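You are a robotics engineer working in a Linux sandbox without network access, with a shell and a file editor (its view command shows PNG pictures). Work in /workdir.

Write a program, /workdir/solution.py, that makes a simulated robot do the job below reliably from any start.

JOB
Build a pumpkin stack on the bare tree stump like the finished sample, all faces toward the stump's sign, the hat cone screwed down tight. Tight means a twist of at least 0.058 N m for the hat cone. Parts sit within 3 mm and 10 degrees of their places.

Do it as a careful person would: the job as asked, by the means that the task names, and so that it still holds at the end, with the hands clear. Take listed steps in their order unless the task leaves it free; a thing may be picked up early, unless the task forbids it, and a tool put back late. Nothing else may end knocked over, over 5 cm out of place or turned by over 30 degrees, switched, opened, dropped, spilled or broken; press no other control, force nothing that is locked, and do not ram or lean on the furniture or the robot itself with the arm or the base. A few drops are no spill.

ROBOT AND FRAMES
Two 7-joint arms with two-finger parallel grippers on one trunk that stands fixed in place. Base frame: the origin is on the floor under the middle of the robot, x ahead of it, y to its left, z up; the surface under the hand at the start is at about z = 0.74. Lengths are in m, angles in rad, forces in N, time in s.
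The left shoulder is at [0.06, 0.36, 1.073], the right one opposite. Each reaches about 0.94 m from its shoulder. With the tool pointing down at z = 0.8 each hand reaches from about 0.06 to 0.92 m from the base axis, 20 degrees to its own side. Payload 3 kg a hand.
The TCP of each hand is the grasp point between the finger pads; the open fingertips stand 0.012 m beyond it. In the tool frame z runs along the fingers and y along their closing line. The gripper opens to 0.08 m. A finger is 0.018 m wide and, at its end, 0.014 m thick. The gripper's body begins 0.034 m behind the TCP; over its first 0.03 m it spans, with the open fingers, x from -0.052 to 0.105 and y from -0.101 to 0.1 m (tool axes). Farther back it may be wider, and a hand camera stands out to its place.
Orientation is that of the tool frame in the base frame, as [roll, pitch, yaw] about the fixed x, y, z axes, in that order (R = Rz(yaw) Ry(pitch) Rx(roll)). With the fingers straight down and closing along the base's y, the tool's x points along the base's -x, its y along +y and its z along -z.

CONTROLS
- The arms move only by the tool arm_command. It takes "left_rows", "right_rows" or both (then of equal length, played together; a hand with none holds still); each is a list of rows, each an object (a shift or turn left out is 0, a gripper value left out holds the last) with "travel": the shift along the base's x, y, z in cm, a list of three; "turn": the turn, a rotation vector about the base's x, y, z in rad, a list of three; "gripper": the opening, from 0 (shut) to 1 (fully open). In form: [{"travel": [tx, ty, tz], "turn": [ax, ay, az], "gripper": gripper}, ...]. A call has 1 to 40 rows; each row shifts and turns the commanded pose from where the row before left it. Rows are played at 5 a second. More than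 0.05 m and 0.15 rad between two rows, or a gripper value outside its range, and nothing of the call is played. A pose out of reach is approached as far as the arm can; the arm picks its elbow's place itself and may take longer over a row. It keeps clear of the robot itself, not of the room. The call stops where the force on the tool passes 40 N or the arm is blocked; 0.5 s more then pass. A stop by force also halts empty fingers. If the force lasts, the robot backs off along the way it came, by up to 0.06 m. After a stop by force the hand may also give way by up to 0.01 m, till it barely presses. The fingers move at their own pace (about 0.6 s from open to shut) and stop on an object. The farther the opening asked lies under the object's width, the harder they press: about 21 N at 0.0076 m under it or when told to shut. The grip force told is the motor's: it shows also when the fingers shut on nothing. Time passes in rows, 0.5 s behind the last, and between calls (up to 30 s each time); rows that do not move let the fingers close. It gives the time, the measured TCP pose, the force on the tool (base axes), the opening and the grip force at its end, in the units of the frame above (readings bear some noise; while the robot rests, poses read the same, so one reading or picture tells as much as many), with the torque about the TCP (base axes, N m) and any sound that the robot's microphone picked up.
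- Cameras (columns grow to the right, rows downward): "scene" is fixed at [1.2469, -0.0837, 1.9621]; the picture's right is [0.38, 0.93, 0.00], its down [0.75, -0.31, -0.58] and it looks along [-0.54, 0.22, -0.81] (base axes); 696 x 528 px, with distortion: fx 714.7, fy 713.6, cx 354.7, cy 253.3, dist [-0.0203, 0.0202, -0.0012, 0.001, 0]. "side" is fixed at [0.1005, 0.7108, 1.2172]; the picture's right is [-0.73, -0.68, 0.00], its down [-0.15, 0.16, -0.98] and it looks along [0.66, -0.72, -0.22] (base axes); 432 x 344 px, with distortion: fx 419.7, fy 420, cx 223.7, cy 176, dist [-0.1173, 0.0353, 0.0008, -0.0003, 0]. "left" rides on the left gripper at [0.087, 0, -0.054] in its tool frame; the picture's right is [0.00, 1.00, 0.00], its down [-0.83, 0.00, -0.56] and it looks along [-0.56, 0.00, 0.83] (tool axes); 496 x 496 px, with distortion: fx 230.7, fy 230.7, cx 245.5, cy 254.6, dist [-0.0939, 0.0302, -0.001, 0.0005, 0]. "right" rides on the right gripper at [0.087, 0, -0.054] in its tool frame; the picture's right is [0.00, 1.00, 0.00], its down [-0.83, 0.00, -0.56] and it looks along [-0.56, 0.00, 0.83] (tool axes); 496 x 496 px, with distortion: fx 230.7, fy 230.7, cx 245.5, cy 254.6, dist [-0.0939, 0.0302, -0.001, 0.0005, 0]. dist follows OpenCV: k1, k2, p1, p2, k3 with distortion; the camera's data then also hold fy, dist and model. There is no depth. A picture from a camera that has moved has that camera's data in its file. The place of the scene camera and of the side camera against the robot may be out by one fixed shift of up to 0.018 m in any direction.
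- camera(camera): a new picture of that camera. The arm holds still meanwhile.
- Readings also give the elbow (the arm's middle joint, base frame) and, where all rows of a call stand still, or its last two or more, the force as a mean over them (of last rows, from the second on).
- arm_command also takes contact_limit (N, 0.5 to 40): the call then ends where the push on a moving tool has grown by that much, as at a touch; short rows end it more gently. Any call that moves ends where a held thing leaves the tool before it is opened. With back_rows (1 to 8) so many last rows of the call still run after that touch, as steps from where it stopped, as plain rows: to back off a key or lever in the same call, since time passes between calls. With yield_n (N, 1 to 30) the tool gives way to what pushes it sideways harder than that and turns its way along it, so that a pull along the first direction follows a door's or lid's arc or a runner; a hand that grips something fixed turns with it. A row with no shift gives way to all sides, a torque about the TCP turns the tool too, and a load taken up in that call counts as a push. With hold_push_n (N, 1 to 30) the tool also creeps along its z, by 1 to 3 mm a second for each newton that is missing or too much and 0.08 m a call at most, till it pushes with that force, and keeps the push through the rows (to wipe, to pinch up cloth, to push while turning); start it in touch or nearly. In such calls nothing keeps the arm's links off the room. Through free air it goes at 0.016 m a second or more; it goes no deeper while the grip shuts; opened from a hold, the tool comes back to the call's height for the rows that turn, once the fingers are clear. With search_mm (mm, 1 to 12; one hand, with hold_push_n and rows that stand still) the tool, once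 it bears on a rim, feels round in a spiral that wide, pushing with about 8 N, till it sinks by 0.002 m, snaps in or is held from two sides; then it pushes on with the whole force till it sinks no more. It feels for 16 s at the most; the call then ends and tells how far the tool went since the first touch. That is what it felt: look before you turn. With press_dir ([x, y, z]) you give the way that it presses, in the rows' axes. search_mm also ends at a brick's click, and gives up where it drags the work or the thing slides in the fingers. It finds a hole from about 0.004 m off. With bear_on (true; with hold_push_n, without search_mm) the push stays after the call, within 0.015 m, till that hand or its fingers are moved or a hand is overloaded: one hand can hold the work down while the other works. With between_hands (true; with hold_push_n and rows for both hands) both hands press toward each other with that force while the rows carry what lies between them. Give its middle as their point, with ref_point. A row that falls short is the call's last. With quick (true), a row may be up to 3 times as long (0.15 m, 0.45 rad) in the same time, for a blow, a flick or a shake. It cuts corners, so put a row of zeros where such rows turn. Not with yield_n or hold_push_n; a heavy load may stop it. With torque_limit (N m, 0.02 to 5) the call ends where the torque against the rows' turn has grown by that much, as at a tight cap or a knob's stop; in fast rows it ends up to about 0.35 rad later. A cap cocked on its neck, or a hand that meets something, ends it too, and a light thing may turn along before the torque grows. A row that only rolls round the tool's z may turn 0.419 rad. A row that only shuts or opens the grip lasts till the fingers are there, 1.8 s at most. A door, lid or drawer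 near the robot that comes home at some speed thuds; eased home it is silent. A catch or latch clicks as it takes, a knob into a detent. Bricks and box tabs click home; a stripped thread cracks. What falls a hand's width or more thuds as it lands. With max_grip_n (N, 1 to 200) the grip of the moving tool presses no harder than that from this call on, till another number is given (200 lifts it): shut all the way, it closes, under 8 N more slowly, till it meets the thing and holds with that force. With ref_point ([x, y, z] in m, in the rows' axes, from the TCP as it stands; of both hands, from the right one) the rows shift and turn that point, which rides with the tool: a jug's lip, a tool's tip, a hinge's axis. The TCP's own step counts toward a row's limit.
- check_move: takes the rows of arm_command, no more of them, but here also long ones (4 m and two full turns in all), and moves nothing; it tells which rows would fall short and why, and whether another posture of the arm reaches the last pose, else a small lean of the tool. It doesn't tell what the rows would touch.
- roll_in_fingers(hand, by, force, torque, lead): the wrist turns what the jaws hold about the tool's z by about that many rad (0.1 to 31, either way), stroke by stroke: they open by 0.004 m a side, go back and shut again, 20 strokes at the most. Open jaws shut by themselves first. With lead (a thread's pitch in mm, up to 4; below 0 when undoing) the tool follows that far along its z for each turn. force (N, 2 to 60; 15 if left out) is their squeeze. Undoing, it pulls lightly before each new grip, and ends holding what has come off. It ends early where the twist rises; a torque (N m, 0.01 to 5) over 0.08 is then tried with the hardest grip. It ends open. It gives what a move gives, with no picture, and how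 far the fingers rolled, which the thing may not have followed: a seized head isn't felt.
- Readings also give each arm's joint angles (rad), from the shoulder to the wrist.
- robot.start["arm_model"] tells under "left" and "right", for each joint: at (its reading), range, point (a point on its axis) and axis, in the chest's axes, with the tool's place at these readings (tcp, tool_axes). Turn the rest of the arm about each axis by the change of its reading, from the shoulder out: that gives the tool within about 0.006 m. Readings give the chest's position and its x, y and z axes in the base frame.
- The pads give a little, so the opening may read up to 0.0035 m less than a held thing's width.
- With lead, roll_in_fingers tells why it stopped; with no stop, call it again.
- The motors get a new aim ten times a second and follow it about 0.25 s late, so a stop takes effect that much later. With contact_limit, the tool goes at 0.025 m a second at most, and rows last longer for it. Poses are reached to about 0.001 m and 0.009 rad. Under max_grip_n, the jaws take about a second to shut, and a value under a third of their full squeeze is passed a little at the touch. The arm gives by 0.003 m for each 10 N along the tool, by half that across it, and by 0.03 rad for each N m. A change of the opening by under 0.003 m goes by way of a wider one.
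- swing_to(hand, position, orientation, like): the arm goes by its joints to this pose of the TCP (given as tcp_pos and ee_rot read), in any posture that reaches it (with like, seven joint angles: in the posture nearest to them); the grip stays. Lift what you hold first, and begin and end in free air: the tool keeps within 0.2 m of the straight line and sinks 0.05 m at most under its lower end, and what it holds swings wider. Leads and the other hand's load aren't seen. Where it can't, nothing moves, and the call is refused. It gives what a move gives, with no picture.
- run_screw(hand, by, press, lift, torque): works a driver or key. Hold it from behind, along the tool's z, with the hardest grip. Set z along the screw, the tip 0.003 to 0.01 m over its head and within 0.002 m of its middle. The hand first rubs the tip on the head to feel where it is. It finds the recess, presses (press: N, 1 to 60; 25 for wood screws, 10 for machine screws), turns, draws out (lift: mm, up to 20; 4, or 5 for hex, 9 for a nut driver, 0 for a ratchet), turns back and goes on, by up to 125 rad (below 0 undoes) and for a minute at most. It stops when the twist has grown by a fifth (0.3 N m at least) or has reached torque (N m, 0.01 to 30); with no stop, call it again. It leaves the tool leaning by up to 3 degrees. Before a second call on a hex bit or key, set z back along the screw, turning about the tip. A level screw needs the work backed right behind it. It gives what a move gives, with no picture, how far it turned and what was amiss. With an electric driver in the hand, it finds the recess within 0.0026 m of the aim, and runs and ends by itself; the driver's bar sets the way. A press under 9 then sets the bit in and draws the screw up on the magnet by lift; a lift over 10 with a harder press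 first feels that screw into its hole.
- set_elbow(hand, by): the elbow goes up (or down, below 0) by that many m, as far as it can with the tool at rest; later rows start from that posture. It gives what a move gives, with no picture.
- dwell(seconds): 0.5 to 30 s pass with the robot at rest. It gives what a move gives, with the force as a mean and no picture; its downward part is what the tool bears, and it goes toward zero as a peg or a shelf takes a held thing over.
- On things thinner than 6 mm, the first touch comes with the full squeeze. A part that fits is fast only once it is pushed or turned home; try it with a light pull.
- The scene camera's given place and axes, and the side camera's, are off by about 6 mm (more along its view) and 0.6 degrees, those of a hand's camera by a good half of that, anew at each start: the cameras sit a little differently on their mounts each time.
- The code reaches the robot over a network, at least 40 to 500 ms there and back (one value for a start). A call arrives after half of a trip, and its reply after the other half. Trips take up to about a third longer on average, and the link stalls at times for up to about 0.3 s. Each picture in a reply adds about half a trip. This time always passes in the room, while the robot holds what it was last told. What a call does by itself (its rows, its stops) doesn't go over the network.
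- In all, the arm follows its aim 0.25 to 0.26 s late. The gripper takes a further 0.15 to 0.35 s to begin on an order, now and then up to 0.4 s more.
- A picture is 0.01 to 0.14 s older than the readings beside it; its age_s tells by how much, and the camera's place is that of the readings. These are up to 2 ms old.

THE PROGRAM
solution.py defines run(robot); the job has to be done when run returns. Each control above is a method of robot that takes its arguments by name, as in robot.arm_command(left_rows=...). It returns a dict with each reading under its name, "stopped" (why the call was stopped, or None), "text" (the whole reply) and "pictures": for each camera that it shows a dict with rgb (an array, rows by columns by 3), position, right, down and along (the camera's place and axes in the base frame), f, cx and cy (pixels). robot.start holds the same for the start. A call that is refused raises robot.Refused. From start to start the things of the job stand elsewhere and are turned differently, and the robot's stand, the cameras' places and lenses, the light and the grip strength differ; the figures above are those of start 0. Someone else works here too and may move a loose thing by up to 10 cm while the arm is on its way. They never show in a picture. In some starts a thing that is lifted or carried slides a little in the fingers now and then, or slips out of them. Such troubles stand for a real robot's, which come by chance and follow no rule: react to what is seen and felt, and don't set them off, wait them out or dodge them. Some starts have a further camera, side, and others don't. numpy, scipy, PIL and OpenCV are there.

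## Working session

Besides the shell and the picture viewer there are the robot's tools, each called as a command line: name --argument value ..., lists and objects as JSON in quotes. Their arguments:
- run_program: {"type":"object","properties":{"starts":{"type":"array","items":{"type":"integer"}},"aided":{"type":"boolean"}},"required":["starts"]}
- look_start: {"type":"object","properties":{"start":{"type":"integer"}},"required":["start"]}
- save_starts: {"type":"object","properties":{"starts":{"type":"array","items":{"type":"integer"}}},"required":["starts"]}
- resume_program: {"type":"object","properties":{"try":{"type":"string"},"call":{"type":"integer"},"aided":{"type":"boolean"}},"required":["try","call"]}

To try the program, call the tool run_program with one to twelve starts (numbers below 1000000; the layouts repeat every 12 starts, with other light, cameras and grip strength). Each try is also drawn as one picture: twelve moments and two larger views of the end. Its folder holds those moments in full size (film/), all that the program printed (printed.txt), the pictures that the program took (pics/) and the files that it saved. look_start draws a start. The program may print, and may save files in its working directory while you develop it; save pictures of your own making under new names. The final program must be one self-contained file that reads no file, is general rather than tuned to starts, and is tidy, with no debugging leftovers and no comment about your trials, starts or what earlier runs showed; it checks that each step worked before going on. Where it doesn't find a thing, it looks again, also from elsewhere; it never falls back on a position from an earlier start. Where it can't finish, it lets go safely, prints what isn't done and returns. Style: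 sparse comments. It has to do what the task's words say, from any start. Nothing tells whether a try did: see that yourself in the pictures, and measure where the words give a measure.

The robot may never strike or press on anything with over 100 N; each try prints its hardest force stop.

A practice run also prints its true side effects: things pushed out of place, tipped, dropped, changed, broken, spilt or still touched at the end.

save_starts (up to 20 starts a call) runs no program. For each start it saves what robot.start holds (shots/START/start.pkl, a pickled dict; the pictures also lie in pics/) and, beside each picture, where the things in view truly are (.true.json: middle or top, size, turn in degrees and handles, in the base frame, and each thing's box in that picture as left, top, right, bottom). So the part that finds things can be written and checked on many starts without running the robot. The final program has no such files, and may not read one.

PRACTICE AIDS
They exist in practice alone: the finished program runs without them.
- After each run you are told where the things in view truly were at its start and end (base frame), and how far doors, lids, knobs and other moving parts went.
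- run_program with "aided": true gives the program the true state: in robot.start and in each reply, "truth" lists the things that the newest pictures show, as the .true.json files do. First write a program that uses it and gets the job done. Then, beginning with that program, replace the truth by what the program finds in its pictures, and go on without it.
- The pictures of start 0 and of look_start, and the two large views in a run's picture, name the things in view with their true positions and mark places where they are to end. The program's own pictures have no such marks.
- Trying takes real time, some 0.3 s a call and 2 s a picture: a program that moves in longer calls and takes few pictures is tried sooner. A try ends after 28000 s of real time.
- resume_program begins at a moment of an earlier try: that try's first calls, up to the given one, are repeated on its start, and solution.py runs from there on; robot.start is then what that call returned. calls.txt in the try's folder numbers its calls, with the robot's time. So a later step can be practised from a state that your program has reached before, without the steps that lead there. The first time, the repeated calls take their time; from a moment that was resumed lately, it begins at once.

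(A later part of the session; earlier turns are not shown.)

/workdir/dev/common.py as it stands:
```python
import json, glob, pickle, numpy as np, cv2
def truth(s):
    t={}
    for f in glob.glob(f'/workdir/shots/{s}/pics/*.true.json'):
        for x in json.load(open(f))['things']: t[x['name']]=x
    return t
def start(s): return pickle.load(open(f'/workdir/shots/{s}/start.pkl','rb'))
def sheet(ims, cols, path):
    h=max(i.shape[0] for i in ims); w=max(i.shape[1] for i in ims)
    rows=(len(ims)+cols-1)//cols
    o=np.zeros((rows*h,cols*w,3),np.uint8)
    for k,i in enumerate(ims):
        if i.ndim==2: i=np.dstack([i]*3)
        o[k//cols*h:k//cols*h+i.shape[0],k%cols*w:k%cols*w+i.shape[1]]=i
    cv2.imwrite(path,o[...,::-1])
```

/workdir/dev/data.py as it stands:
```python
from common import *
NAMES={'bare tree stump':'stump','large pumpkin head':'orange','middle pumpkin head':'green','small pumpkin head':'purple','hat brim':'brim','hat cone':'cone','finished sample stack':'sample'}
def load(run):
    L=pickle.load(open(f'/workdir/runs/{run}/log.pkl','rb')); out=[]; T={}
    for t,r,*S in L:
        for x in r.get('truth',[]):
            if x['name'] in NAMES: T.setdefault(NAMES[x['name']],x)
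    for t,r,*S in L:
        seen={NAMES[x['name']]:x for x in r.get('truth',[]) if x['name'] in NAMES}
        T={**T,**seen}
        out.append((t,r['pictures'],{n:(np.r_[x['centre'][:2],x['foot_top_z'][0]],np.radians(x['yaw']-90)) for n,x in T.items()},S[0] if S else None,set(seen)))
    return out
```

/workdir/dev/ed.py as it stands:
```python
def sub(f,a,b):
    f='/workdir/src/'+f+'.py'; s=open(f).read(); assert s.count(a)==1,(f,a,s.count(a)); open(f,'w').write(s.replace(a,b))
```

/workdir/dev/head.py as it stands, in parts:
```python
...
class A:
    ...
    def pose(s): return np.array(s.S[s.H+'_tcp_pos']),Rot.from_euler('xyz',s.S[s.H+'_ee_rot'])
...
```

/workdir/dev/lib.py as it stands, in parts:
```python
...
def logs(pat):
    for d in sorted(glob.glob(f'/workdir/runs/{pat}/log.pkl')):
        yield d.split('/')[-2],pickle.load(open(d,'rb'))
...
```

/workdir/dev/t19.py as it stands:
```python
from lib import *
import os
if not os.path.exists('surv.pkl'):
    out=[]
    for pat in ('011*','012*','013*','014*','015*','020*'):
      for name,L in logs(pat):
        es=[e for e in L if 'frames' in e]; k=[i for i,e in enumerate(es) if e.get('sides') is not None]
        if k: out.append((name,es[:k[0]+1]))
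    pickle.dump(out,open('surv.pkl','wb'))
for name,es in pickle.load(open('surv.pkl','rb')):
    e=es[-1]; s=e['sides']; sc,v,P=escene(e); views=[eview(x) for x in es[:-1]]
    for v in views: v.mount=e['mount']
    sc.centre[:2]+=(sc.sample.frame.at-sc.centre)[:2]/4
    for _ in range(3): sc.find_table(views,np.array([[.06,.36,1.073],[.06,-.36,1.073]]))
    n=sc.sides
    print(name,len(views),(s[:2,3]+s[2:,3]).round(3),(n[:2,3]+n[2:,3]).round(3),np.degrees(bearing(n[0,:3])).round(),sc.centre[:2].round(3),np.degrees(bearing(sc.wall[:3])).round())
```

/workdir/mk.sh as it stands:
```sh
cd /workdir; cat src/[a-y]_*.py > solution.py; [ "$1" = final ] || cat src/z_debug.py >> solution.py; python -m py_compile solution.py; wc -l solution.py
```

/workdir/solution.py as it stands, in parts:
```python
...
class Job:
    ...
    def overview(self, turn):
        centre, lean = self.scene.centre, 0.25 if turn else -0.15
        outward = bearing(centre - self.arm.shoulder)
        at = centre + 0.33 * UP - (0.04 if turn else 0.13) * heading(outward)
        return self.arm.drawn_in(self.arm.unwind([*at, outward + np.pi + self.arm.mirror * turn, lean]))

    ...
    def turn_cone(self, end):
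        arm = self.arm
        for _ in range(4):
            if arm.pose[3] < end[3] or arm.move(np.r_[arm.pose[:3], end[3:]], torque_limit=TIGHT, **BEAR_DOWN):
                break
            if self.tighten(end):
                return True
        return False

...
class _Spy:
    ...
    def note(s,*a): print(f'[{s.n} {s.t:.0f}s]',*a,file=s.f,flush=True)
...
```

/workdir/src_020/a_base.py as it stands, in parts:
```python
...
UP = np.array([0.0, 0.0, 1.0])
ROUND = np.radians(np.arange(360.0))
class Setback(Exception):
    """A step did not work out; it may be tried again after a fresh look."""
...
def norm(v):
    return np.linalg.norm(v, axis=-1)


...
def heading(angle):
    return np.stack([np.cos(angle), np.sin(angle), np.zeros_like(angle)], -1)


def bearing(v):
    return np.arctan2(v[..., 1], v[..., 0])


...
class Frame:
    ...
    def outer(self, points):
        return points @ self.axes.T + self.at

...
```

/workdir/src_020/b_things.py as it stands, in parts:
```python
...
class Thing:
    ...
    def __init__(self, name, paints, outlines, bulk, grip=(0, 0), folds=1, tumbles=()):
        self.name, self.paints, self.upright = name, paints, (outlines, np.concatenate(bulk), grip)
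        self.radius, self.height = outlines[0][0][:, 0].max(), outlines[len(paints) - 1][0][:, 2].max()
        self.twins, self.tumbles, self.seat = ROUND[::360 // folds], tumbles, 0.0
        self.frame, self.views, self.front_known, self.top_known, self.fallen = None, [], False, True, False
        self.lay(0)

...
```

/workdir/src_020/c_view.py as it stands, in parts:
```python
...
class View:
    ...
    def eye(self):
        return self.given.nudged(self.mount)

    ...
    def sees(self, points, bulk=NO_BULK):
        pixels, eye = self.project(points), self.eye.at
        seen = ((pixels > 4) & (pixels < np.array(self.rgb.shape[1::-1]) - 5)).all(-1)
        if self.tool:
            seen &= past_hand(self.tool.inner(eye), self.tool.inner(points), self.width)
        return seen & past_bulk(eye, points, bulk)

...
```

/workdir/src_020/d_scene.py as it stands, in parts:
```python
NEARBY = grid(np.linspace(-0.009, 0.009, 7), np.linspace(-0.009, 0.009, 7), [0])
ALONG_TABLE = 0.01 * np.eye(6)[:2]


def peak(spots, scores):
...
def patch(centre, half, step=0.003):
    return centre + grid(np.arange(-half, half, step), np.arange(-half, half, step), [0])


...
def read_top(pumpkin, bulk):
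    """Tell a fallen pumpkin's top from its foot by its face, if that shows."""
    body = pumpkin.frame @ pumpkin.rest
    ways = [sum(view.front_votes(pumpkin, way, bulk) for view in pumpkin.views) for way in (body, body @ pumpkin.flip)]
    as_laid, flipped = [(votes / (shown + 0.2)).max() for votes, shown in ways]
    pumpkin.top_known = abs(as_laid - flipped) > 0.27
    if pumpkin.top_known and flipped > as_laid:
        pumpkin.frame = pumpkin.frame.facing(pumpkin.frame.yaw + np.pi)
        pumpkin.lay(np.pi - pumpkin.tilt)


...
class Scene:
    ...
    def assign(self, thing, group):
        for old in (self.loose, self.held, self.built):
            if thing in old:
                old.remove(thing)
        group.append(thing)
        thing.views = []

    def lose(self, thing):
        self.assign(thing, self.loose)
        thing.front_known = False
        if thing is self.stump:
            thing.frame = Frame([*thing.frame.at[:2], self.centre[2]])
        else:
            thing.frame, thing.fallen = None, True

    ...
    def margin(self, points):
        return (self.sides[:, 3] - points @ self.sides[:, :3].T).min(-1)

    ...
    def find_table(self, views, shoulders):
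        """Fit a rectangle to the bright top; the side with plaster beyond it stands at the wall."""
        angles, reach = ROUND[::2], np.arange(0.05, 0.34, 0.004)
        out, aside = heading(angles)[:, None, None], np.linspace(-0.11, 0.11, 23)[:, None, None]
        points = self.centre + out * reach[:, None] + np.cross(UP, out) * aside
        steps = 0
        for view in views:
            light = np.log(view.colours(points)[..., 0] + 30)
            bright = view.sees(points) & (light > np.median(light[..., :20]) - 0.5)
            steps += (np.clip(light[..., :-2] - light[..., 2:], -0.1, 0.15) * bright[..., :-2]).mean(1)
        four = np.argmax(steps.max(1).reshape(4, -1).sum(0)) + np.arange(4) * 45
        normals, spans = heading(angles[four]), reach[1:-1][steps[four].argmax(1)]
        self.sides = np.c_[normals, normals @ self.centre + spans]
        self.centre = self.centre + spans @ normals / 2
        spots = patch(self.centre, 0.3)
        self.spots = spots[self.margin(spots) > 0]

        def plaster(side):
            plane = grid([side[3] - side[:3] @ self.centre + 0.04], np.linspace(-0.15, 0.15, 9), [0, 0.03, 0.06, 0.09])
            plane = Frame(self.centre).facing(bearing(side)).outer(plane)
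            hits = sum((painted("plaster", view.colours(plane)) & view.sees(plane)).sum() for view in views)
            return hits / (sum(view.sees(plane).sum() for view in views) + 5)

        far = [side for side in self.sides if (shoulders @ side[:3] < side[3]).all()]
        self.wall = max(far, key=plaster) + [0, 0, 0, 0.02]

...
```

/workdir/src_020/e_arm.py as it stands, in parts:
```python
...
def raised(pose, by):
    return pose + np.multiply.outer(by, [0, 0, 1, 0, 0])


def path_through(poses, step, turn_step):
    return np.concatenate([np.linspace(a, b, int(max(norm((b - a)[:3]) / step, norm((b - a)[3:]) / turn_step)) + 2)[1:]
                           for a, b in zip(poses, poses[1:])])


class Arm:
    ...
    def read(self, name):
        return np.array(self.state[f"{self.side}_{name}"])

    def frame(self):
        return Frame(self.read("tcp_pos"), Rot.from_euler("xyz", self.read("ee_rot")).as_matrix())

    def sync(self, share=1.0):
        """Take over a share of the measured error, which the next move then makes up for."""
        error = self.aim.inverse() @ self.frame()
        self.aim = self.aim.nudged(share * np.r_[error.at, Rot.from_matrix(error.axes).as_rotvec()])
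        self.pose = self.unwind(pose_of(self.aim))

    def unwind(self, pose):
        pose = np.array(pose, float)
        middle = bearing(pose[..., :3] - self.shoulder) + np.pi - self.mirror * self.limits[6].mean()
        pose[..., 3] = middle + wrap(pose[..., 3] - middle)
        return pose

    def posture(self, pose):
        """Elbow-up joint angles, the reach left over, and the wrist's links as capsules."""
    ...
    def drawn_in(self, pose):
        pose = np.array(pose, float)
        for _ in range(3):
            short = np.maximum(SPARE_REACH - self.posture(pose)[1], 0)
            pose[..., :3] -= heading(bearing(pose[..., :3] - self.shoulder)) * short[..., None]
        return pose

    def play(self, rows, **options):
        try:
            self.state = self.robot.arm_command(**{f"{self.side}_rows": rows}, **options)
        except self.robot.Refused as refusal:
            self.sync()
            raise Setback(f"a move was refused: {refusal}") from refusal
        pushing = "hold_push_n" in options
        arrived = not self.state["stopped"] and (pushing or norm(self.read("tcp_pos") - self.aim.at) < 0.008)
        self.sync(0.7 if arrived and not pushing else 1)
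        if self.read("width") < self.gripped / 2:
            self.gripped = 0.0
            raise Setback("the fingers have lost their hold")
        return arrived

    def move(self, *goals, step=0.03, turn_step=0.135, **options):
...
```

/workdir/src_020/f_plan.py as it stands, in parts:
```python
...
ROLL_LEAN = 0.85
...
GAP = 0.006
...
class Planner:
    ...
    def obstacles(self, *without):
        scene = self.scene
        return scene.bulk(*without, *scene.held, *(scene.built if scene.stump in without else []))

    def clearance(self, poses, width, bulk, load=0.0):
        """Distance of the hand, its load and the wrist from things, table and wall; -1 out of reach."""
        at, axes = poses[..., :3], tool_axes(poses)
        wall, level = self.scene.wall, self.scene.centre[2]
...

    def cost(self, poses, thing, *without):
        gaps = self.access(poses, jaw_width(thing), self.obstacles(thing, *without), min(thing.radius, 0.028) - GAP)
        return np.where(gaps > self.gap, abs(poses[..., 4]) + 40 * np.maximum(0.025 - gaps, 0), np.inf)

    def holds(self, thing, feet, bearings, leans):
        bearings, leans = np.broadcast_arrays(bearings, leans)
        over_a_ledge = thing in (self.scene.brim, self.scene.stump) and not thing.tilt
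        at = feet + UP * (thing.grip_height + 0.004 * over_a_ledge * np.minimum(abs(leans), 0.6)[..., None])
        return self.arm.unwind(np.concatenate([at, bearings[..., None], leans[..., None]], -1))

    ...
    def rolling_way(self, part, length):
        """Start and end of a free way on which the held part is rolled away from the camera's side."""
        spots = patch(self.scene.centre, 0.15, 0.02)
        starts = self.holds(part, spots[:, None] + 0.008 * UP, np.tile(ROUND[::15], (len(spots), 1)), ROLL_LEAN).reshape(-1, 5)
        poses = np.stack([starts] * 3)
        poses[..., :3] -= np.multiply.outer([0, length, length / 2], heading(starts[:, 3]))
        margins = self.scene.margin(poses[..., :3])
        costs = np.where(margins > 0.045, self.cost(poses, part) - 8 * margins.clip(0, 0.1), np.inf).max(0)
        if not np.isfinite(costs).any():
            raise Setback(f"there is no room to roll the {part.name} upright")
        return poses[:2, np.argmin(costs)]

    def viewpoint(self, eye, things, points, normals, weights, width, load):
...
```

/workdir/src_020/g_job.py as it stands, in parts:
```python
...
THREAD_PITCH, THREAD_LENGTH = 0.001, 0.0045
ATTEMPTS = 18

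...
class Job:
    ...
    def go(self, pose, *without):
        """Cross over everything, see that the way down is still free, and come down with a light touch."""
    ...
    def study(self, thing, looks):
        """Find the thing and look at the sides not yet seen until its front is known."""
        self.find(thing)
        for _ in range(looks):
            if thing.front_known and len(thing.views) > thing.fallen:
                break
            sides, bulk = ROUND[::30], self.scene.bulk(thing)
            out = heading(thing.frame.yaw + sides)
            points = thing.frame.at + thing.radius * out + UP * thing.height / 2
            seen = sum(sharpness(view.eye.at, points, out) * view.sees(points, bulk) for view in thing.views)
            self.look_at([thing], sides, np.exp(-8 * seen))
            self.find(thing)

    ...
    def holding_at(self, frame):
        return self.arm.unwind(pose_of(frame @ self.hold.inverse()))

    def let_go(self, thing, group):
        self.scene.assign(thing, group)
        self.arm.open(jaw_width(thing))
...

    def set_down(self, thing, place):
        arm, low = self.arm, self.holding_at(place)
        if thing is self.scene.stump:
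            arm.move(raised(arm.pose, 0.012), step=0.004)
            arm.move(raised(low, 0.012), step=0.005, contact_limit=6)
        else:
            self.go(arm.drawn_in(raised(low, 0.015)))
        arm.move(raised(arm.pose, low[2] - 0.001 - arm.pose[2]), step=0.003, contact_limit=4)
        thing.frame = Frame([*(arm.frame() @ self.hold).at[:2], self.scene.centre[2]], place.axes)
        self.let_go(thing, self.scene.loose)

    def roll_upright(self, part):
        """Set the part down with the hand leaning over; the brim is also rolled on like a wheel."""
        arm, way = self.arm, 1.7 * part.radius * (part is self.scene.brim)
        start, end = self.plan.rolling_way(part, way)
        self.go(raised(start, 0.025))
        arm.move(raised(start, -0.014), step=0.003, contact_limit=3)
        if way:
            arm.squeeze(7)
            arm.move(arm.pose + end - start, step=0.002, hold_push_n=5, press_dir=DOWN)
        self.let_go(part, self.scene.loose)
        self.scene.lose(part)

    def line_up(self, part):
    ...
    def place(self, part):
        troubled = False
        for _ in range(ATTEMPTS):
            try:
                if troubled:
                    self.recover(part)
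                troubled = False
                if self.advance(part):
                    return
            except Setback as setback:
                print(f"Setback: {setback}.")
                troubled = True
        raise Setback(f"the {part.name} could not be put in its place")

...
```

```bash
cd /workdir/dev; cat ed.py; cat > e2.py <<'E'
from ed import *
sub('d_scene','''        """Fit a rectangle to the bright top; the side with plaster beyond it stands at the wall."""''','''        """Fit a square to the bright top; the side with plaster beyond it stands at the wall."""''')
sub('d_scene','''            bright = view.sees(points) & (light > np.median(light[..., :20]) - 0.5)
            steps += (np.clip(light[..., :-2] - light[..., 2:], -0.1, 0.15) * bright[..., :-2]).mean(1)
        four = np.argmax(steps.max(1).reshape(4, -1).sum(0)) + np.arange(4) * 45
        normals, spans = heading(angles[four]), reach[1:-1][steps[four].argmax(1)]
''','''            bright = view.sees(points) * np.exp(np.minimum(light - np.median(light[..., :20]), 0))
            steps += (np.clip(light[..., :-2] - light[..., 2:], -0.1, 0.15) * bright[..., :-2]).mean(1)
        count = steps.shape[1]
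        across = np.pad(steps[90:], [(0, 0), (0, count)])[:, np.arange(2 * count)[:, None] - np.arange(count)]
        pairs = (steps[:90, None] + across).reshape(2, 45, 2 * count, count)
        turn, size = np.unravel_index(np.argmax(pairs.max(-1).sum(0)), pairs.shape[1:3])
        near = pairs[:, turn, size].argmax(-1)
        normals, spans = heading(angles[turn::45]), reach[1:-1][np.r_[near, size - near]]
''')
sub('d_scene','''    """Tell a fallen pumpkin's top from its foot by its face, if that shows."""''','''    """Tell a fallen pumpkin's top from its foot by its face or, while it lies, by how it was let go."""''')
sub('d_scene','''    pumpkin.top_known = abs(as_laid - flipped) > 0.27
    if pumpkin.top_known and flipped > as_laid:
''','''    lead = as_laid - flipped
    if abs(lead) < CLEAR_LEAD and pumpkin.tilt:
        lead = 2 * CLEAR_LEAD * pumpkin.last_top @ body.axes[:, 2]
    pumpkin.top_known = abs(lead) > CLEAR_LEAD
    if lead < -CLEAR_LEAD:
''')
sub('d_scene','''ALONG_TABLE = 0.01 * np.eye(6)[:2]
''','''ALONG_TABLE = 0.01 * np.eye(6)[:2]
CLEAR_LEAD = 0.27
''')
sub('d_scene','''    def lose(self, thing):
        self.assign(thing, self.loose)
        thing.front_known = False
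''','''    def lose(self, thing, top=0 * UP):
        self.assign(thing, self.loose)
        thing.front_known, thing.last_top = False, top
''')
sub('b_things','''        self.frame, self.views, self.front_known, self.top_known, self.fallen = None, [], False, True, False
''','''        self.frame, self.views, self.last_top = None, [], UP
        self.front_known, self.top_known, self.fallen = False, True, False
''')
sub('e_arm','''    def play(self, rows, **options):
        try:
            self.state = self.robot.arm_command(**{f"{self.side}_rows": rows}, **options)
        except self.robot.Refused as refusal:
            self.sync()
            raise Setback(f"a move was refused: {refusal}") from refusal
''','''    def command(self, control, **arguments):
        try:
            self.state = control(**arguments)
        except self.robot.Refused as refusal:
            self.sync()
            raise Setback(f"a move was refused: {refusal}") from refusal

    def wound_up(self):
        return abs(self.read("joint angles") - self.posture(self.pose)[0]).max() > 1.6

    def straighten(self):
        """Regain the elbow-up posture that the plans count on."""
        self.command(self.robot.set_elbow, hand=self.side, by=0.2)
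        self.command(self.robot.swing_to, hand=self.side, position=self.read("tcp_pos").tolist(),
                     orientation=self.read("ee_rot").tolist(), like=self.posture(self.pose)[0].tolist())
        self.sync()

    def play(self, rows, **options):
        self.command(self.robot.arm_command, **{f"{self.side}_rows": rows}, **options)
''')
sub('f_plan','''    def cost(self, poses, thing, *without):
''','''    def low_route(self, goal):
        return [raised(self.arm.pose, goal[2] - self.arm.pose[2]), goal]

    def free_below(self, thing, goal):
        path = path_through(self.low_route(goal), 0.015, 0.13)
        return self.clearance(path, thing.grip_width, self.obstacles(), thing.radius).min() > GAP

    def neutral(self):
        """A high pose with the upper arm upright, where the shoulder can turn with the hand at rest."""
        out = bearing(self.scene.centre - self.arm.shoulder)
        at = self.arm.shoulder + np.outer(np.linspace(0.3, 0.6, 31), heading(out))
        poses = self.arm.unwind([[x, y, self.scene.centre[2] + 0.37, out + np.pi, 0] for x, y, _ in at])
        return poses[np.argmin(abs(self.arm.posture(poses)[0][:, 1]))]

    def cost(self, poses, thing, *without):
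''')
sub('f_plan','''        spots = patch(self.scene.centre, 0.15, 0.02)
        starts = self.holds(part, spots[:, None] + 0.008 * UP, np.tile(ROUND[::15], (len(spots), 1)), ROLL_LEAN).reshape(-1, 5)
''','''        here = self.arm.pose
        spots = patch(np.r_[here[:2], self.scene.centre[2] + 0.008], 0.3, 0.02)
        spots = spots[self.scene.margin(spots) > 0.045, None]
        starts = self.holds(part, spots, np.tile(here[3] + ROUND[::15], (len(spots), 1)), ROLL_LEAN).reshape(-1, 5)
''')
sub('f_plan','''        return poses[:2, np.argmin(costs)]
''','''        costs += 2 * norm((starts - here)[:, :2]) + 0.1 * abs(starts[:, 3] - here[3])
        order = np.argsort(costs)[:min(np.isfinite(costs).sum(), 100)]
        return poses[:2, next((k for k in order if self.free_below(part, raised(starts[k], 0.025))), order[0])]
''')
sub('g_job','''            if thing.front_known and len(thing.views) > thing.fallen:''','''            if thing.front_known and thing.top_known and len(thing.views) > thing.fallen:''')
sub('g_job','''    def set_down(self, thing, place):
        arm, low = self.arm, self.holding_at(place)
        if thing is self.scene.stump:
            arm.move(raised(arm.pose, 0.012), step=0.004)
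            arm.move(raised(low, 0.012), step=0.005, contact_limit=6)
        else:
            self.go(arm.drawn_in(raised(low, 0.015)))
''','''    def carry(self, thing, pose):
        """Bring the held thing to a low pose, just above the table where that way is free."""
        if thing is self.scene.stump or self.plan.free_below(thing, pose):
            self.arm.move(*self.plan.low_route(pose), step=0.005, turn_step=0.07, contact_limit=6)
        else:
            self.go(self.arm.drawn_in(pose))

    def set_down(self, thing, place):
        arm, low = self.arm, self.holding_at(place)
        self.carry(thing, raised(low, 0.012))
''')
sub('g_job','''        self.go(raised(start, 0.025))
        arm.move(raised(start, -0.014), step=0.003, contact_limit=3)
''','''        self.carry(part, raised(start, 0.025))
        arm.move(raised(arm.pose, -0.04), step=0.003, contact_limit=3)
        top = (arm.frame() @ self.hold @ part.rest).axes[:, 2] * part.top_known
''')
sub('g_job','''        self.let_go(part, self.scene.loose)
        self.scene.lose(part)
''','''        self.let_go(part, self.scene.loose)
        self.scene.lose(part, top)
''')
sub('g_job','''        scene = self.scene
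        if part in scene.loose and part.fallen and not part.frame:
''','''        scene = self.scene
        if not scene.held and self.arm.wound_up():
            self.go(self.plan.neutral())
            self.arm.straighten()
        if part in scene.loose and part.fallen and not part.frame:
''')
sub('g_job','''        troubled = False
        for _ in range(ATTEMPTS):''','''        troubled, searches = False, 0
        for _ in range(ATTEMPTS):''')
sub('g_job','''                troubled = True
        raise''','''                troubled, searches = True, 0 if part.frame else searches + 1
                if searches > 2:
                    raise
        raise''')
sub('g_job','ATTEMPTS = 18','ATTEMPTS = 24')
E
python e2.py; python t19.py | awk '{print $5,$6}' | sort | uniq -c; grep -n "stump \[" -A3 ../runs/020_start57/notes.txt | head; python - <<'E'
from lib import *
for name,L in logs('020_start5[67]'):
    for e in L:
        if e['k']=='arm_command' and e['kw'].get('contact_limit')==6:
            print(name,[(x['n'],x['r']['left_force']) for x in L[e['n']-4:e['n']+1]])
E
```

```text
def sub(f,a,b):
    f='/workdir/src/'+f+'.py'; s=open(f).read(); assert s.count(a)==1,(f,a,s.count(a)); open(f,'w').write(s.replace(a,b))
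     41 [0.388 0.388]
      1 [0.392 0.392]
122:[134 308s] pick stump [0.7456 0.2563 1.0404 0.     0.    ]
123-[138 322s]   look [ 0.75  0.26  1.09 -0.    0.  ] 
124-[138 322s]      stump err [-0.5  0.3  0.4] yaw -0.2 tilt 0/0 True  v3
125-[138 322s]     cal [ 1.  -4.1  2.8 -2.4 -2.8  3.2] [0.7304 0.3073 0.8803]
--
127:[143 332s] set_down stump [0.7156 0.2713 0.8804]
128-[148 341s] let_go
129-[150 348s]   look [0.69 0.31 1.21 2.96 0.25] s
130-[150 348s]      stump err [-0.5 -1.   0.3] yaw -0.3 tilt 0/0 True  v1
020_start57 [(142, [-0.3, 0.8, -0.5]), (143, [-0.4, -2.0, 0.7]), (144, [-0.9, -0.1, -6.4]), (145, [0.3, 0.4, -6.3]), (146, [-1.0, 0.7, -4.9])]
```

```bash
cd /workdir/dev; cat > e3.py <<'E'
from ed import *
sub('f_plan','''    def low_route(self, goal):
        return [raised(self.arm.pose, goal[2] - self.arm.pose[2]), goal]

    def free_below(self, thing, goal):
        path = path_through(self.low_route(goal), 0.015, 0.13)
        return self.clearance(path, thing.grip_width, self.obstacles(), thing.radius).min() > GAP
''','''    def free_below(self, thing, goal):
        """Whether the held thing can be lifted to the goal's height and taken straight there."""
        rise = goal[2] - self.arm.pose[2]
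        path = path_through([raised(self.arm.pose, rise), goal], 0.015, 0.13)
        return rise > 0 and self.clearance(path, thing.grip_width, self.obstacles(), thing.radius).min() > GAP
''')
sub('g_job','''        if thing is self.scene.stump or self.plan.free_below(thing, pose):
            self.arm.move(*self.plan.low_route(pose), step=0.005, turn_step=0.07, contact_limit=6)
        else:
            self.go(self.arm.drawn_in(pose))
''','''        arm = self.arm
        if thing is self.scene.stump or self.plan.free_below(thing, pose):
            arm.move(raised(arm.pose, pose[2] - arm.pose[2]), step=0.004)
            arm.move(pose, step=0.005, turn_step=0.07, contact_limit=6)
        else:
            self.go(arm.drawn_in(pose))
''')
E
python e3.py; cat x_roll.py; cd ..; bash mk.sh; cat >> solution.py <<'E'

def _place(self, part):
    arm=self.arm
    note('wound',arm.wound_up(),arm.read('joint angles'))
    self.go(self.plan.neutral()); note(arm.pose,arm.read('joint angles'))
    self.arm.command(self.robot.set_elbow, hand=arm.side, by=0.2); note(arm.read('joint angles'),arm.state['text'][:300])
    arm.straighten(); note(arm.pose,arm.read('joint angles'),arm.state['text'][:300])
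    self.go(self.overview(0.1)); note(arm.pose,arm.read('joint angles'))
Job.place=_place; Job.todo=None
E
```

```text
_b = Job.build
def _build(self):
    self.survey()
    self.survey = lambda: None
    scene, arm, spy = self.scene, self.arm, self.robot
    rng = np.random.default_rng(int(self.robot.start['left_tcp_pos'][0] * 1e4))
    lg = self.let_go
    def let_go(part, g):
        if part.tilt:
            self.snap(); note('   R', _n(part), 'tilt', spy.T[_n(part)]['tilt'], arm.frame().at[2], arm.read('width'))
        lg(part, g)
    self.let_go = let_go
    place = self.place
    victims = [scene.parts[rng.integers(3)], scene.parts[3 + rng.integers(2)]]
    def place2(part):
        try:
          if part in victims:
            for k in range(1 + (isinstance(part, Pumpkin) and rng.random() < .7)):
                self.study(part, 3)
                bearings = ROUND[::5] if not k else wrap(top + np.pi + np.linspace(-.2, .2, 5))
                poses = self.plan.holds(part, part.frame.at, *grid(bearings, [-0.4, -0.28, -.14, 0]).T); costs = self.plan.cost(poses, part) + 3 * poses[:, 4]
                if not np.isfinite(costs).any(): break
                self.pick(part, poses[np.argmin(costs)])
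                part.tilt = 1.5
                self.roll_upright(part)
                top = arm.pose[3] + np.pi
                self.go(self.overview(-0.6)); self.look()
            scene.lose(part)
        except Setback as e:
            print(e); self.recover()
        place(part)
    self.place = place2
    _b(self)
Job.build = _build
1507 solution.py
```

resume_program --try "020_start54" --call 396 --aided true

```text
start 54: the program ran to its end; ended at 1050 s after 18 calls; force stops 0; side effects: none; picture: runs/021_start54/film.png
truly, at the start (base frame, m): bare tree stump middle [0.629, 0.159, 0.959], turned -99.0 degrees; large pumpkin head middle [0.836, 0.228, 0.9], turned -173.0 degrees; middle pumpkin head middle [0.668, 0.369, 0.897], turned -135.0 degrees; small pumpkin head middle [0.704, 0.268, 0.894], turned 20.0 degrees; hat brim middle [0.782, 0.112, 0.887], turned 104.0 degrees; hat cone middle [0.922, 0.301, 0.905], turned 116.0 degrees; notebook middle [0.449, 0.59, 0.886], turned 135.0 degrees
truly, at the end (base frame, m): bare tree stump middle [0.629, 0.159, 0.959], turned -99.0 degrees; large pumpkin head middle [0.63, 0.159, 0.93], turned -100.0 degrees; middle pumpkin head middle [0.668, 0.369, 0.897], turned -135.0 degrees; small pumpkin head middle [0.704, 0.268, 0.894], turned 20.0 degrees; hat brim middle [0.782, 0.112, 0.887], turned 104.0 degrees; hat cone middle [0.922, 0.301, 0.905], turned 116.0 degrees; finished sample stack middle [0.799, 0.41, 0.979], turned -45.0 degrees
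truly, parts that move: top white drawer tower drawer slides from 0 (shut) to 304 (open) mm: 0 at the start, 0 to 0 on the way, 0 at the end; second white drawer tower drawer slides from 0 (shut) to 304 (open) mm: 0 at the start, 0 to 0 on the way, 0 at the end; top drawer slides from 0 (shut) to 304 (open) mm: 0 at the start, 0 to 0 on the way, 0 at the end
Not done: green pumpkin, purple pumpkin, hat brim, hat cone (test done).
t 1050 calls 18 cpu 6
```

```bash
cd /workdir; cut -c1-250 runs/021_start54/notes.txt | grep -v "^left\|^right\|^clock"
```

```text
[1 0s] survey
[9 1024s]      find_sample True
[9 1024s]     cal [-2.5  1.6  1.6 -0.   2.5 -3.6] [0.7671 0.2756 0.8804]
[9 1024s] {'stump': ([0.629, 0.159, 0.959], -99.0, 0), 'orange': ([0.63, 0.159, 0.93], -100.0, 0), 'green': ([0.668, 0.369, 0.897], -135.0, 0), 'purple': ([0.704, 0.268, 0.894], 20.0, 0), 'brim': ([0.782, 0.112, 0.887], 104.0, 0), 'cone': ([0.922, 0.
[11 1032s]   look [0.7  0.28 1.21 2.92 0.25] 
[11 1032s] place None
[11 1032s] wound True [ 2.782 -0.895 -1.822  0.726 -0.876  2.161  0.194]
[12 1035s] [ 0.6161  0.2914  1.2509  3.0174 -0.    ] [ 2.019 -0.777 -1.285  1.538 -0.764  1.796  0.508]
[13 1037s]   call {'hand': 'left', 'by': 0.2} z 1.251 F [-0.3, 0.0, 0.5] M -0.04 | None |  []
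[13 1037s] [ 1.836 -0.262 -1.531  1.583 -0.264  1.571  0.183] clock: 1037.0

[14 1038s]   call {'hand': 'left', 'by': 0.2} z 1.2511 F [0.3, 0.1, 0.4] M -0.02 | None |  []
[15 1042s] [ 0.6164  0.2911  1.251   3.014  -0.002 ] [ 0.67   0.01  -0.55   1.595  0.     1.534 -0.007] clock: 1041.7
[16 1045s] [0.7028 0.2804 1.2101 2.9219 0.2521] [ 0.379  0.668 -0.52   0.754  0.271  2.026 -0.211]
[16 1045s] SETBACK test done
[16 1045s] withdraw
```

```bash
cd /workdir; bash mk.sh; sed -i 's/range(1 + (isinstance(part, Pumpkin) and rng.random() < .7))/range(1 + isinstance(part, Pumpkin) * rng.integers(1, 3))/' dev/x_roll.py; cat dev/x_roll.py >> solution.py
```

```text
1507 solution.py
```

run_program --starts '[51,54,55,1,10,9]' --aided true

```text
start 51: the program ran to its end; ended at 702 s after 295 calls; force stops 0; side effects: none; picture: runs/022_start51/film.png
truly, at the start (base frame, m): bare tree stump middle [0.565, -0.363, 0.959], turned -82.0 degrees; large pumpkin head middle [0.572, -0.22, 0.9], turned -88.0 degrees; middle pumpkin head middle [0.653, -0.257, 0.897], turned 139.0 degrees; small pumpkin head middle [0.466, -0.392, 0.894], turned -125.0 degrees; hat brim middle [0.557, -0.477, 0.887], turned -175.0 degrees; hat cone middle [0.7, -0.415, 0.905], turned -19.0 degrees; notebook middle [0.635, 0.1, 0.886], turned 90.0 degrees; finished sample stack middle [0.755, -0.275, 0.979], turned -90.0 degrees
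truly, at the end (base frame, m): bare tree stump middle [0.567, -0.362, 0.959], turned -83.0 degrees; large pumpkin head middle [0.567, -0.362, 0.93], turned -83.0 degrees; middle pumpkin head middle [0.567, -0.362, 0.967], turned -83.0 degrees; small pumpkin head middle [0.567, -0.362, 0.998], turned -83.0 degrees; hat brim middle [0.567, -0.362, 1.02], turned -174.0 degrees; hat cone middle [0.567, -0.362, 1.052], turned -33.0 degrees; finished sample stack middle [0.755, -0.275, 0.979], turned -90.0 degrees
truly, parts that move: top drawer slides from 0 (shut) to 304 (open) mm: 0 at the start, 0 to 0 on the way, 0 at the end; top white drawer tower drawer slides from 0 (shut) to 304 (open) mm: 0 at the start, 0 to 0 on the way, 0 at the end; second white drawer tower drawer slides from 0 (shut) to 304 (open) mm: 0 at the start, 0 to 0 on the way, 0 at the end
t 702 calls 295 cpu 34

start 54: the program ran to its end; ended at 1021 s after 394 calls; force stops 0; side effects: none; picture: runs/022_start54/film.png
truly, at the start (base frame, m): bare tree stump middle [0.629, 0.159, 0.959], turned -99.0 degrees; large pumpkin head middle [0.836, 0.228, 0.9], turned -173.0 degrees; middle pumpkin head middle [0.668, 0.369, 0.897], turned -135.0 degrees; small pumpkin head middle [0.704, 0.268, 0.894], turned 20.0 degrees; hat brim middle [0.782, 0.112, 0.887], turned 104.0 degrees; hat cone middle [0.922, 0.301, 0.905], turned 116.0 degrees; notebook middle [0.449, 0.59, 0.886], turned 135.0 degrees
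truly, at the end (base frame, m): bare tree stump middle [0.626, 0.162, 0.959], turned -79.0 degrees; large pumpkin head middle [0.626, 0.162, 0.93], turned -77.0 degrees; middle pumpkin head middle [0.625, 0.162, 0.967], turned -80.0 degrees; small pumpkin head middle [0.625, 0.162, 0.998], turned -80.0 degrees; hat brim middle [0.625, 0.162, 1.02], turned 100.0 degrees; hat cone middle [0.626, 0.162, 1.052], turned 134.0 degrees; finished sample stack middle [0.799, 0.41, 0.979], turned -45.0 degrees
truly, parts that move: top white drawer tower drawer slides from 0 (shut) to 304 (open) mm: 0 at the start, 0 to 0 on the way, 0 at the end; second white drawer tower drawer slides from 0 (shut) to 304 (open) mm: 0 at the start, 0 to 0 on the way, 0 at the end; top drawer slides from 0 (shut) to 304 (open) mm: 0 at the start, 0 to 0 on the way, 0 at the end
Setback: the hat brim is not where it was.
Setback: the hat cone lies otherwise than it seemed.
Setback: the hat cone lies otherwise than it seemed.
Setback: the hat cone lies otherwise than it seemed.
t 1021 calls 394 cpu 70

start 55: the program ran to its end; ended at 1398 s after 462 calls; force stops 0; side effects: none; picture: runs/022_start55/film.png
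truly, at the start (base frame, m): bare tree stump middle [0.646, 0.158, 0.959], turned 87.0 degrees; large pumpkin head middle [0.566, 0.267, 0.9], turned 89.0 degrees; middle pumpkin head middle [0.776, 0.102, 0.897], turned -24.0 degrees; small pumpkin head middle [0.753, 0.21, 0.894], turned 62.0 degrees; hat brim middle [0.83, 0.271, 0.887], turned -51.0 degrees; hat cone middle [0.918, 0.249, 0.905], turned -28.0 degrees; notebook middle [0.414, 0.555, 0.886], turned 135.0 degrees; finished sample stack middle [0.764, 0.375, 0.979], turned -45.0 degrees
truly, at the end (base frame, m): bare tree stump middle [0.633, 0.153, 0.959], turned 88.0 degrees; large pumpkin head middle [0.633, 0.153, 0.93], turned 88.0 degrees; middle pumpkin head middle [0.633, 0.153, 0.967], turned 88.0 degrees; small pumpkin head middle [0.633, 0.154, 0.998], turned 88.0 degrees; hat brim middle [0.633, 0.154, 1.02], turned -93.0 degrees; hat cone middle [0.633, 0.153, 1.052], turned -48.0 degrees; finished sample stack middle [0.764, 0.375, 0.979], turned -45.0 degrees
truly, parts that move: top white drawer tower drawer slides from 0 (shut) to 304 (open) mm: 0 at the start, 0 to 0 on the way, 0 at the end; top drawer slides from 0 (shut) to 304 (open) mm: 0 at the start, 0 to 0 on the way, 0 at the end; second white drawer tower drawer slides from 0 (shut) to 304 (open) mm: 0 at the start, 0 to 0 on the way, 0 at the end
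Setback: the fingers have lost their hold.
t 1398 calls 462 cpu 72

start 1: the program ran to its end; ended at 680 s after 288 calls; force stops 0; side effects: none; picture: runs/022_start1/film.png
truly, at the start (base frame, m): bare tree stump middle [0.737, 0.268, 0.959], turned -47.0 degrees; large pumpkin head middle [0.658, 0.344, 0.9], turned -113.0 degrees; middle pumpkin head middle [0.783, 0.113, 0.897], turned 137.0 degrees; small pumpkin head middle [0.729, 0.057, 0.894], turned -132.0 degrees; hat brim middle [0.633, 0.191, 0.887], turned -12.0 degrees; hat cone middle [0.884, 0.297, 0.905], turned -84.0 degrees; notebook middle [0.449, 0.59, 0.886], turned 135.0 degrees
truly, at the end (base frame, m): bare tree stump middle [0.722, 0.27, 0.959], turned -48.0 degrees; large pumpkin head middle [0.722, 0.27, 0.93], turned -48.0 degrees; middle pumpkin head middle [0.722, 0.27, 0.967], turned -48.0 degrees; small pumpkin head middle [0.722, 0.27, 0.998], turned -49.0 degrees; hat brim middle [0.722, 0.27, 1.02], turned -49.0 degrees; hat cone middle [0.722, 0.27, 1.052], turned -94.0 degrees; finished sample stack middle [0.799, 0.41, 0.979], turned -45.0 degrees
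truly, parts that move: top white drawer tower drawer slides from 0 (shut) to 304 (open) mm: 0 at the start, 0 to 0 on the way, 0 at the end; top drawer slides from 0 (shut) to 304 (open) mm: 0 at the start, 0 to 0 on the way, 0 at the end; second white drawer tower drawer slides from 0 (shut) to 304 (open) mm: 0 at the start, 0 to 0 on the way, 0 at the end
Setback: the fingers have lost their hold.
the green pumpkin is not where it was
t 680 calls 288 cpu 28

start 10: the program ran to its end; ended at 1110 s after 387 calls; force stops 0; side effects: none; picture: runs/022_start10/film.png
truly, at the start (base frame, m): bare tree stump middle [0.529, -0.333, 0.959], turned 82.0 degrees; large pumpkin head middle [0.567, -0.219, 0.9], turned -48.0 degrees; middle pumpkin head middle [0.655, -0.32, 0.897], turned 172.0 degrees; small pumpkin head middle [0.46, -0.225, 0.894], turned 168.0 degrees; hat brim middle [0.674, -0.437, 0.887], turned 85.0 degrees; hat cone middle [0.658, -0.253, 0.905], turned 5.0 degrees; notebook middle [0.635, 0.15, 0.886], turned 90.0 degrees; finished sample stack middle [0.755, -0.225, 0.979], turned -90.0 degrees
truly, at the end (base frame, m): bare tree stump middle [0.533, -0.336, 0.959], turned 103.0 degrees; large pumpkin head middle [0.533, -0.336, 0.93], turned 103.0 degrees; middle pumpkin head middle [0.533, -0.336, 0.967], turned 103.0 degrees; small pumpkin head middle [0.533, -0.336, 0.998], turned 106.0 degrees; hat brim middle [0.533, -0.336, 1.02], turned 102.0 degrees; hat cone middle [0.533, -0.336, 1.052], turned -41.0 degrees; finished sample stack middle [0.755, -0.225, 0.979], turned -90.0 degrees
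truly, parts that move: top white drawer tower drawer slides from 0 (shut) to 304 (open) mm: 0 at the start, 0 to 0 on the way, 0 at the end; top drawer slides from 0 (shut) to 304 (open) mm: 0 at the start, 0 to 0 on the way, 0 at the end; second white drawer tower drawer slides from 0 (shut) to 304 (open) mm: 0 at the start, 0 to 0 on the way, 0 at the end
t 1110 calls 387 cpu 64

start 9: the program ran to its end; ended at 1095 s after 394 calls; force stops 0; side effects: none; picture: runs/022_start9/film.png
truly, at the start (base frame, m): bare tree stump middle [0.746, 0.257, 0.959], turned -48.0 degrees; large pumpkin head middle [0.65, 0.349, 0.9], turned -126.0 degrees; middle pumpkin head middle [0.727, 0.115, 0.897], turned 108.0 degrees; small pumpkin head middle [0.585, 0.263, 0.894], turned -100.0 degrees; hat brim middle [0.879, 0.319, 0.887], turned -125.0 degrees; hat cone middle [0.809, 0.175, 0.905], turned 46.0 degrees; notebook middle [0.414, 0.626, 0.886], turned 135.0 degrees; finished sample stack middle [0.764, 0.445, 0.979], turned -45.0 degrees
truly, at the end (base frame, m): bare tree stump middle [0.718, 0.272, 0.959], turned -48.0 degrees; large pumpkin head middle [0.718, 0.272, 0.93], turned -44.0 degrees; middle pumpkin head middle [0.718, 0.272, 0.967], turned -50.0 degrees; small pumpkin head middle [0.718, 0.272, 0.998], turned -48.0 degrees; hat brim middle [0.718, 0.272, 1.02], turned -138.0 degrees; hat cone middle [0.718, 0.272, 1.052], turned 15.0 degrees; finished sample stack middle [0.764, 0.445, 0.979], turned -45.0 degrees
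truly, parts that move: top white drawer tower drawer slides from 0 (shut) to 304 (open) mm: 0 at the start, 0 to 0 on the way, 0 at the end; top drawer slides from 0 (shut) to 304 (open) mm: 0 at the start, 0 to 0 on the way, 0 at the end; second white drawer tower drawer slides from 0 (shut) to 304 (open) mm: 0 at the start, 0 to 0 on the way, 0 at the end
t 1095 calls 394 cpu 66
```

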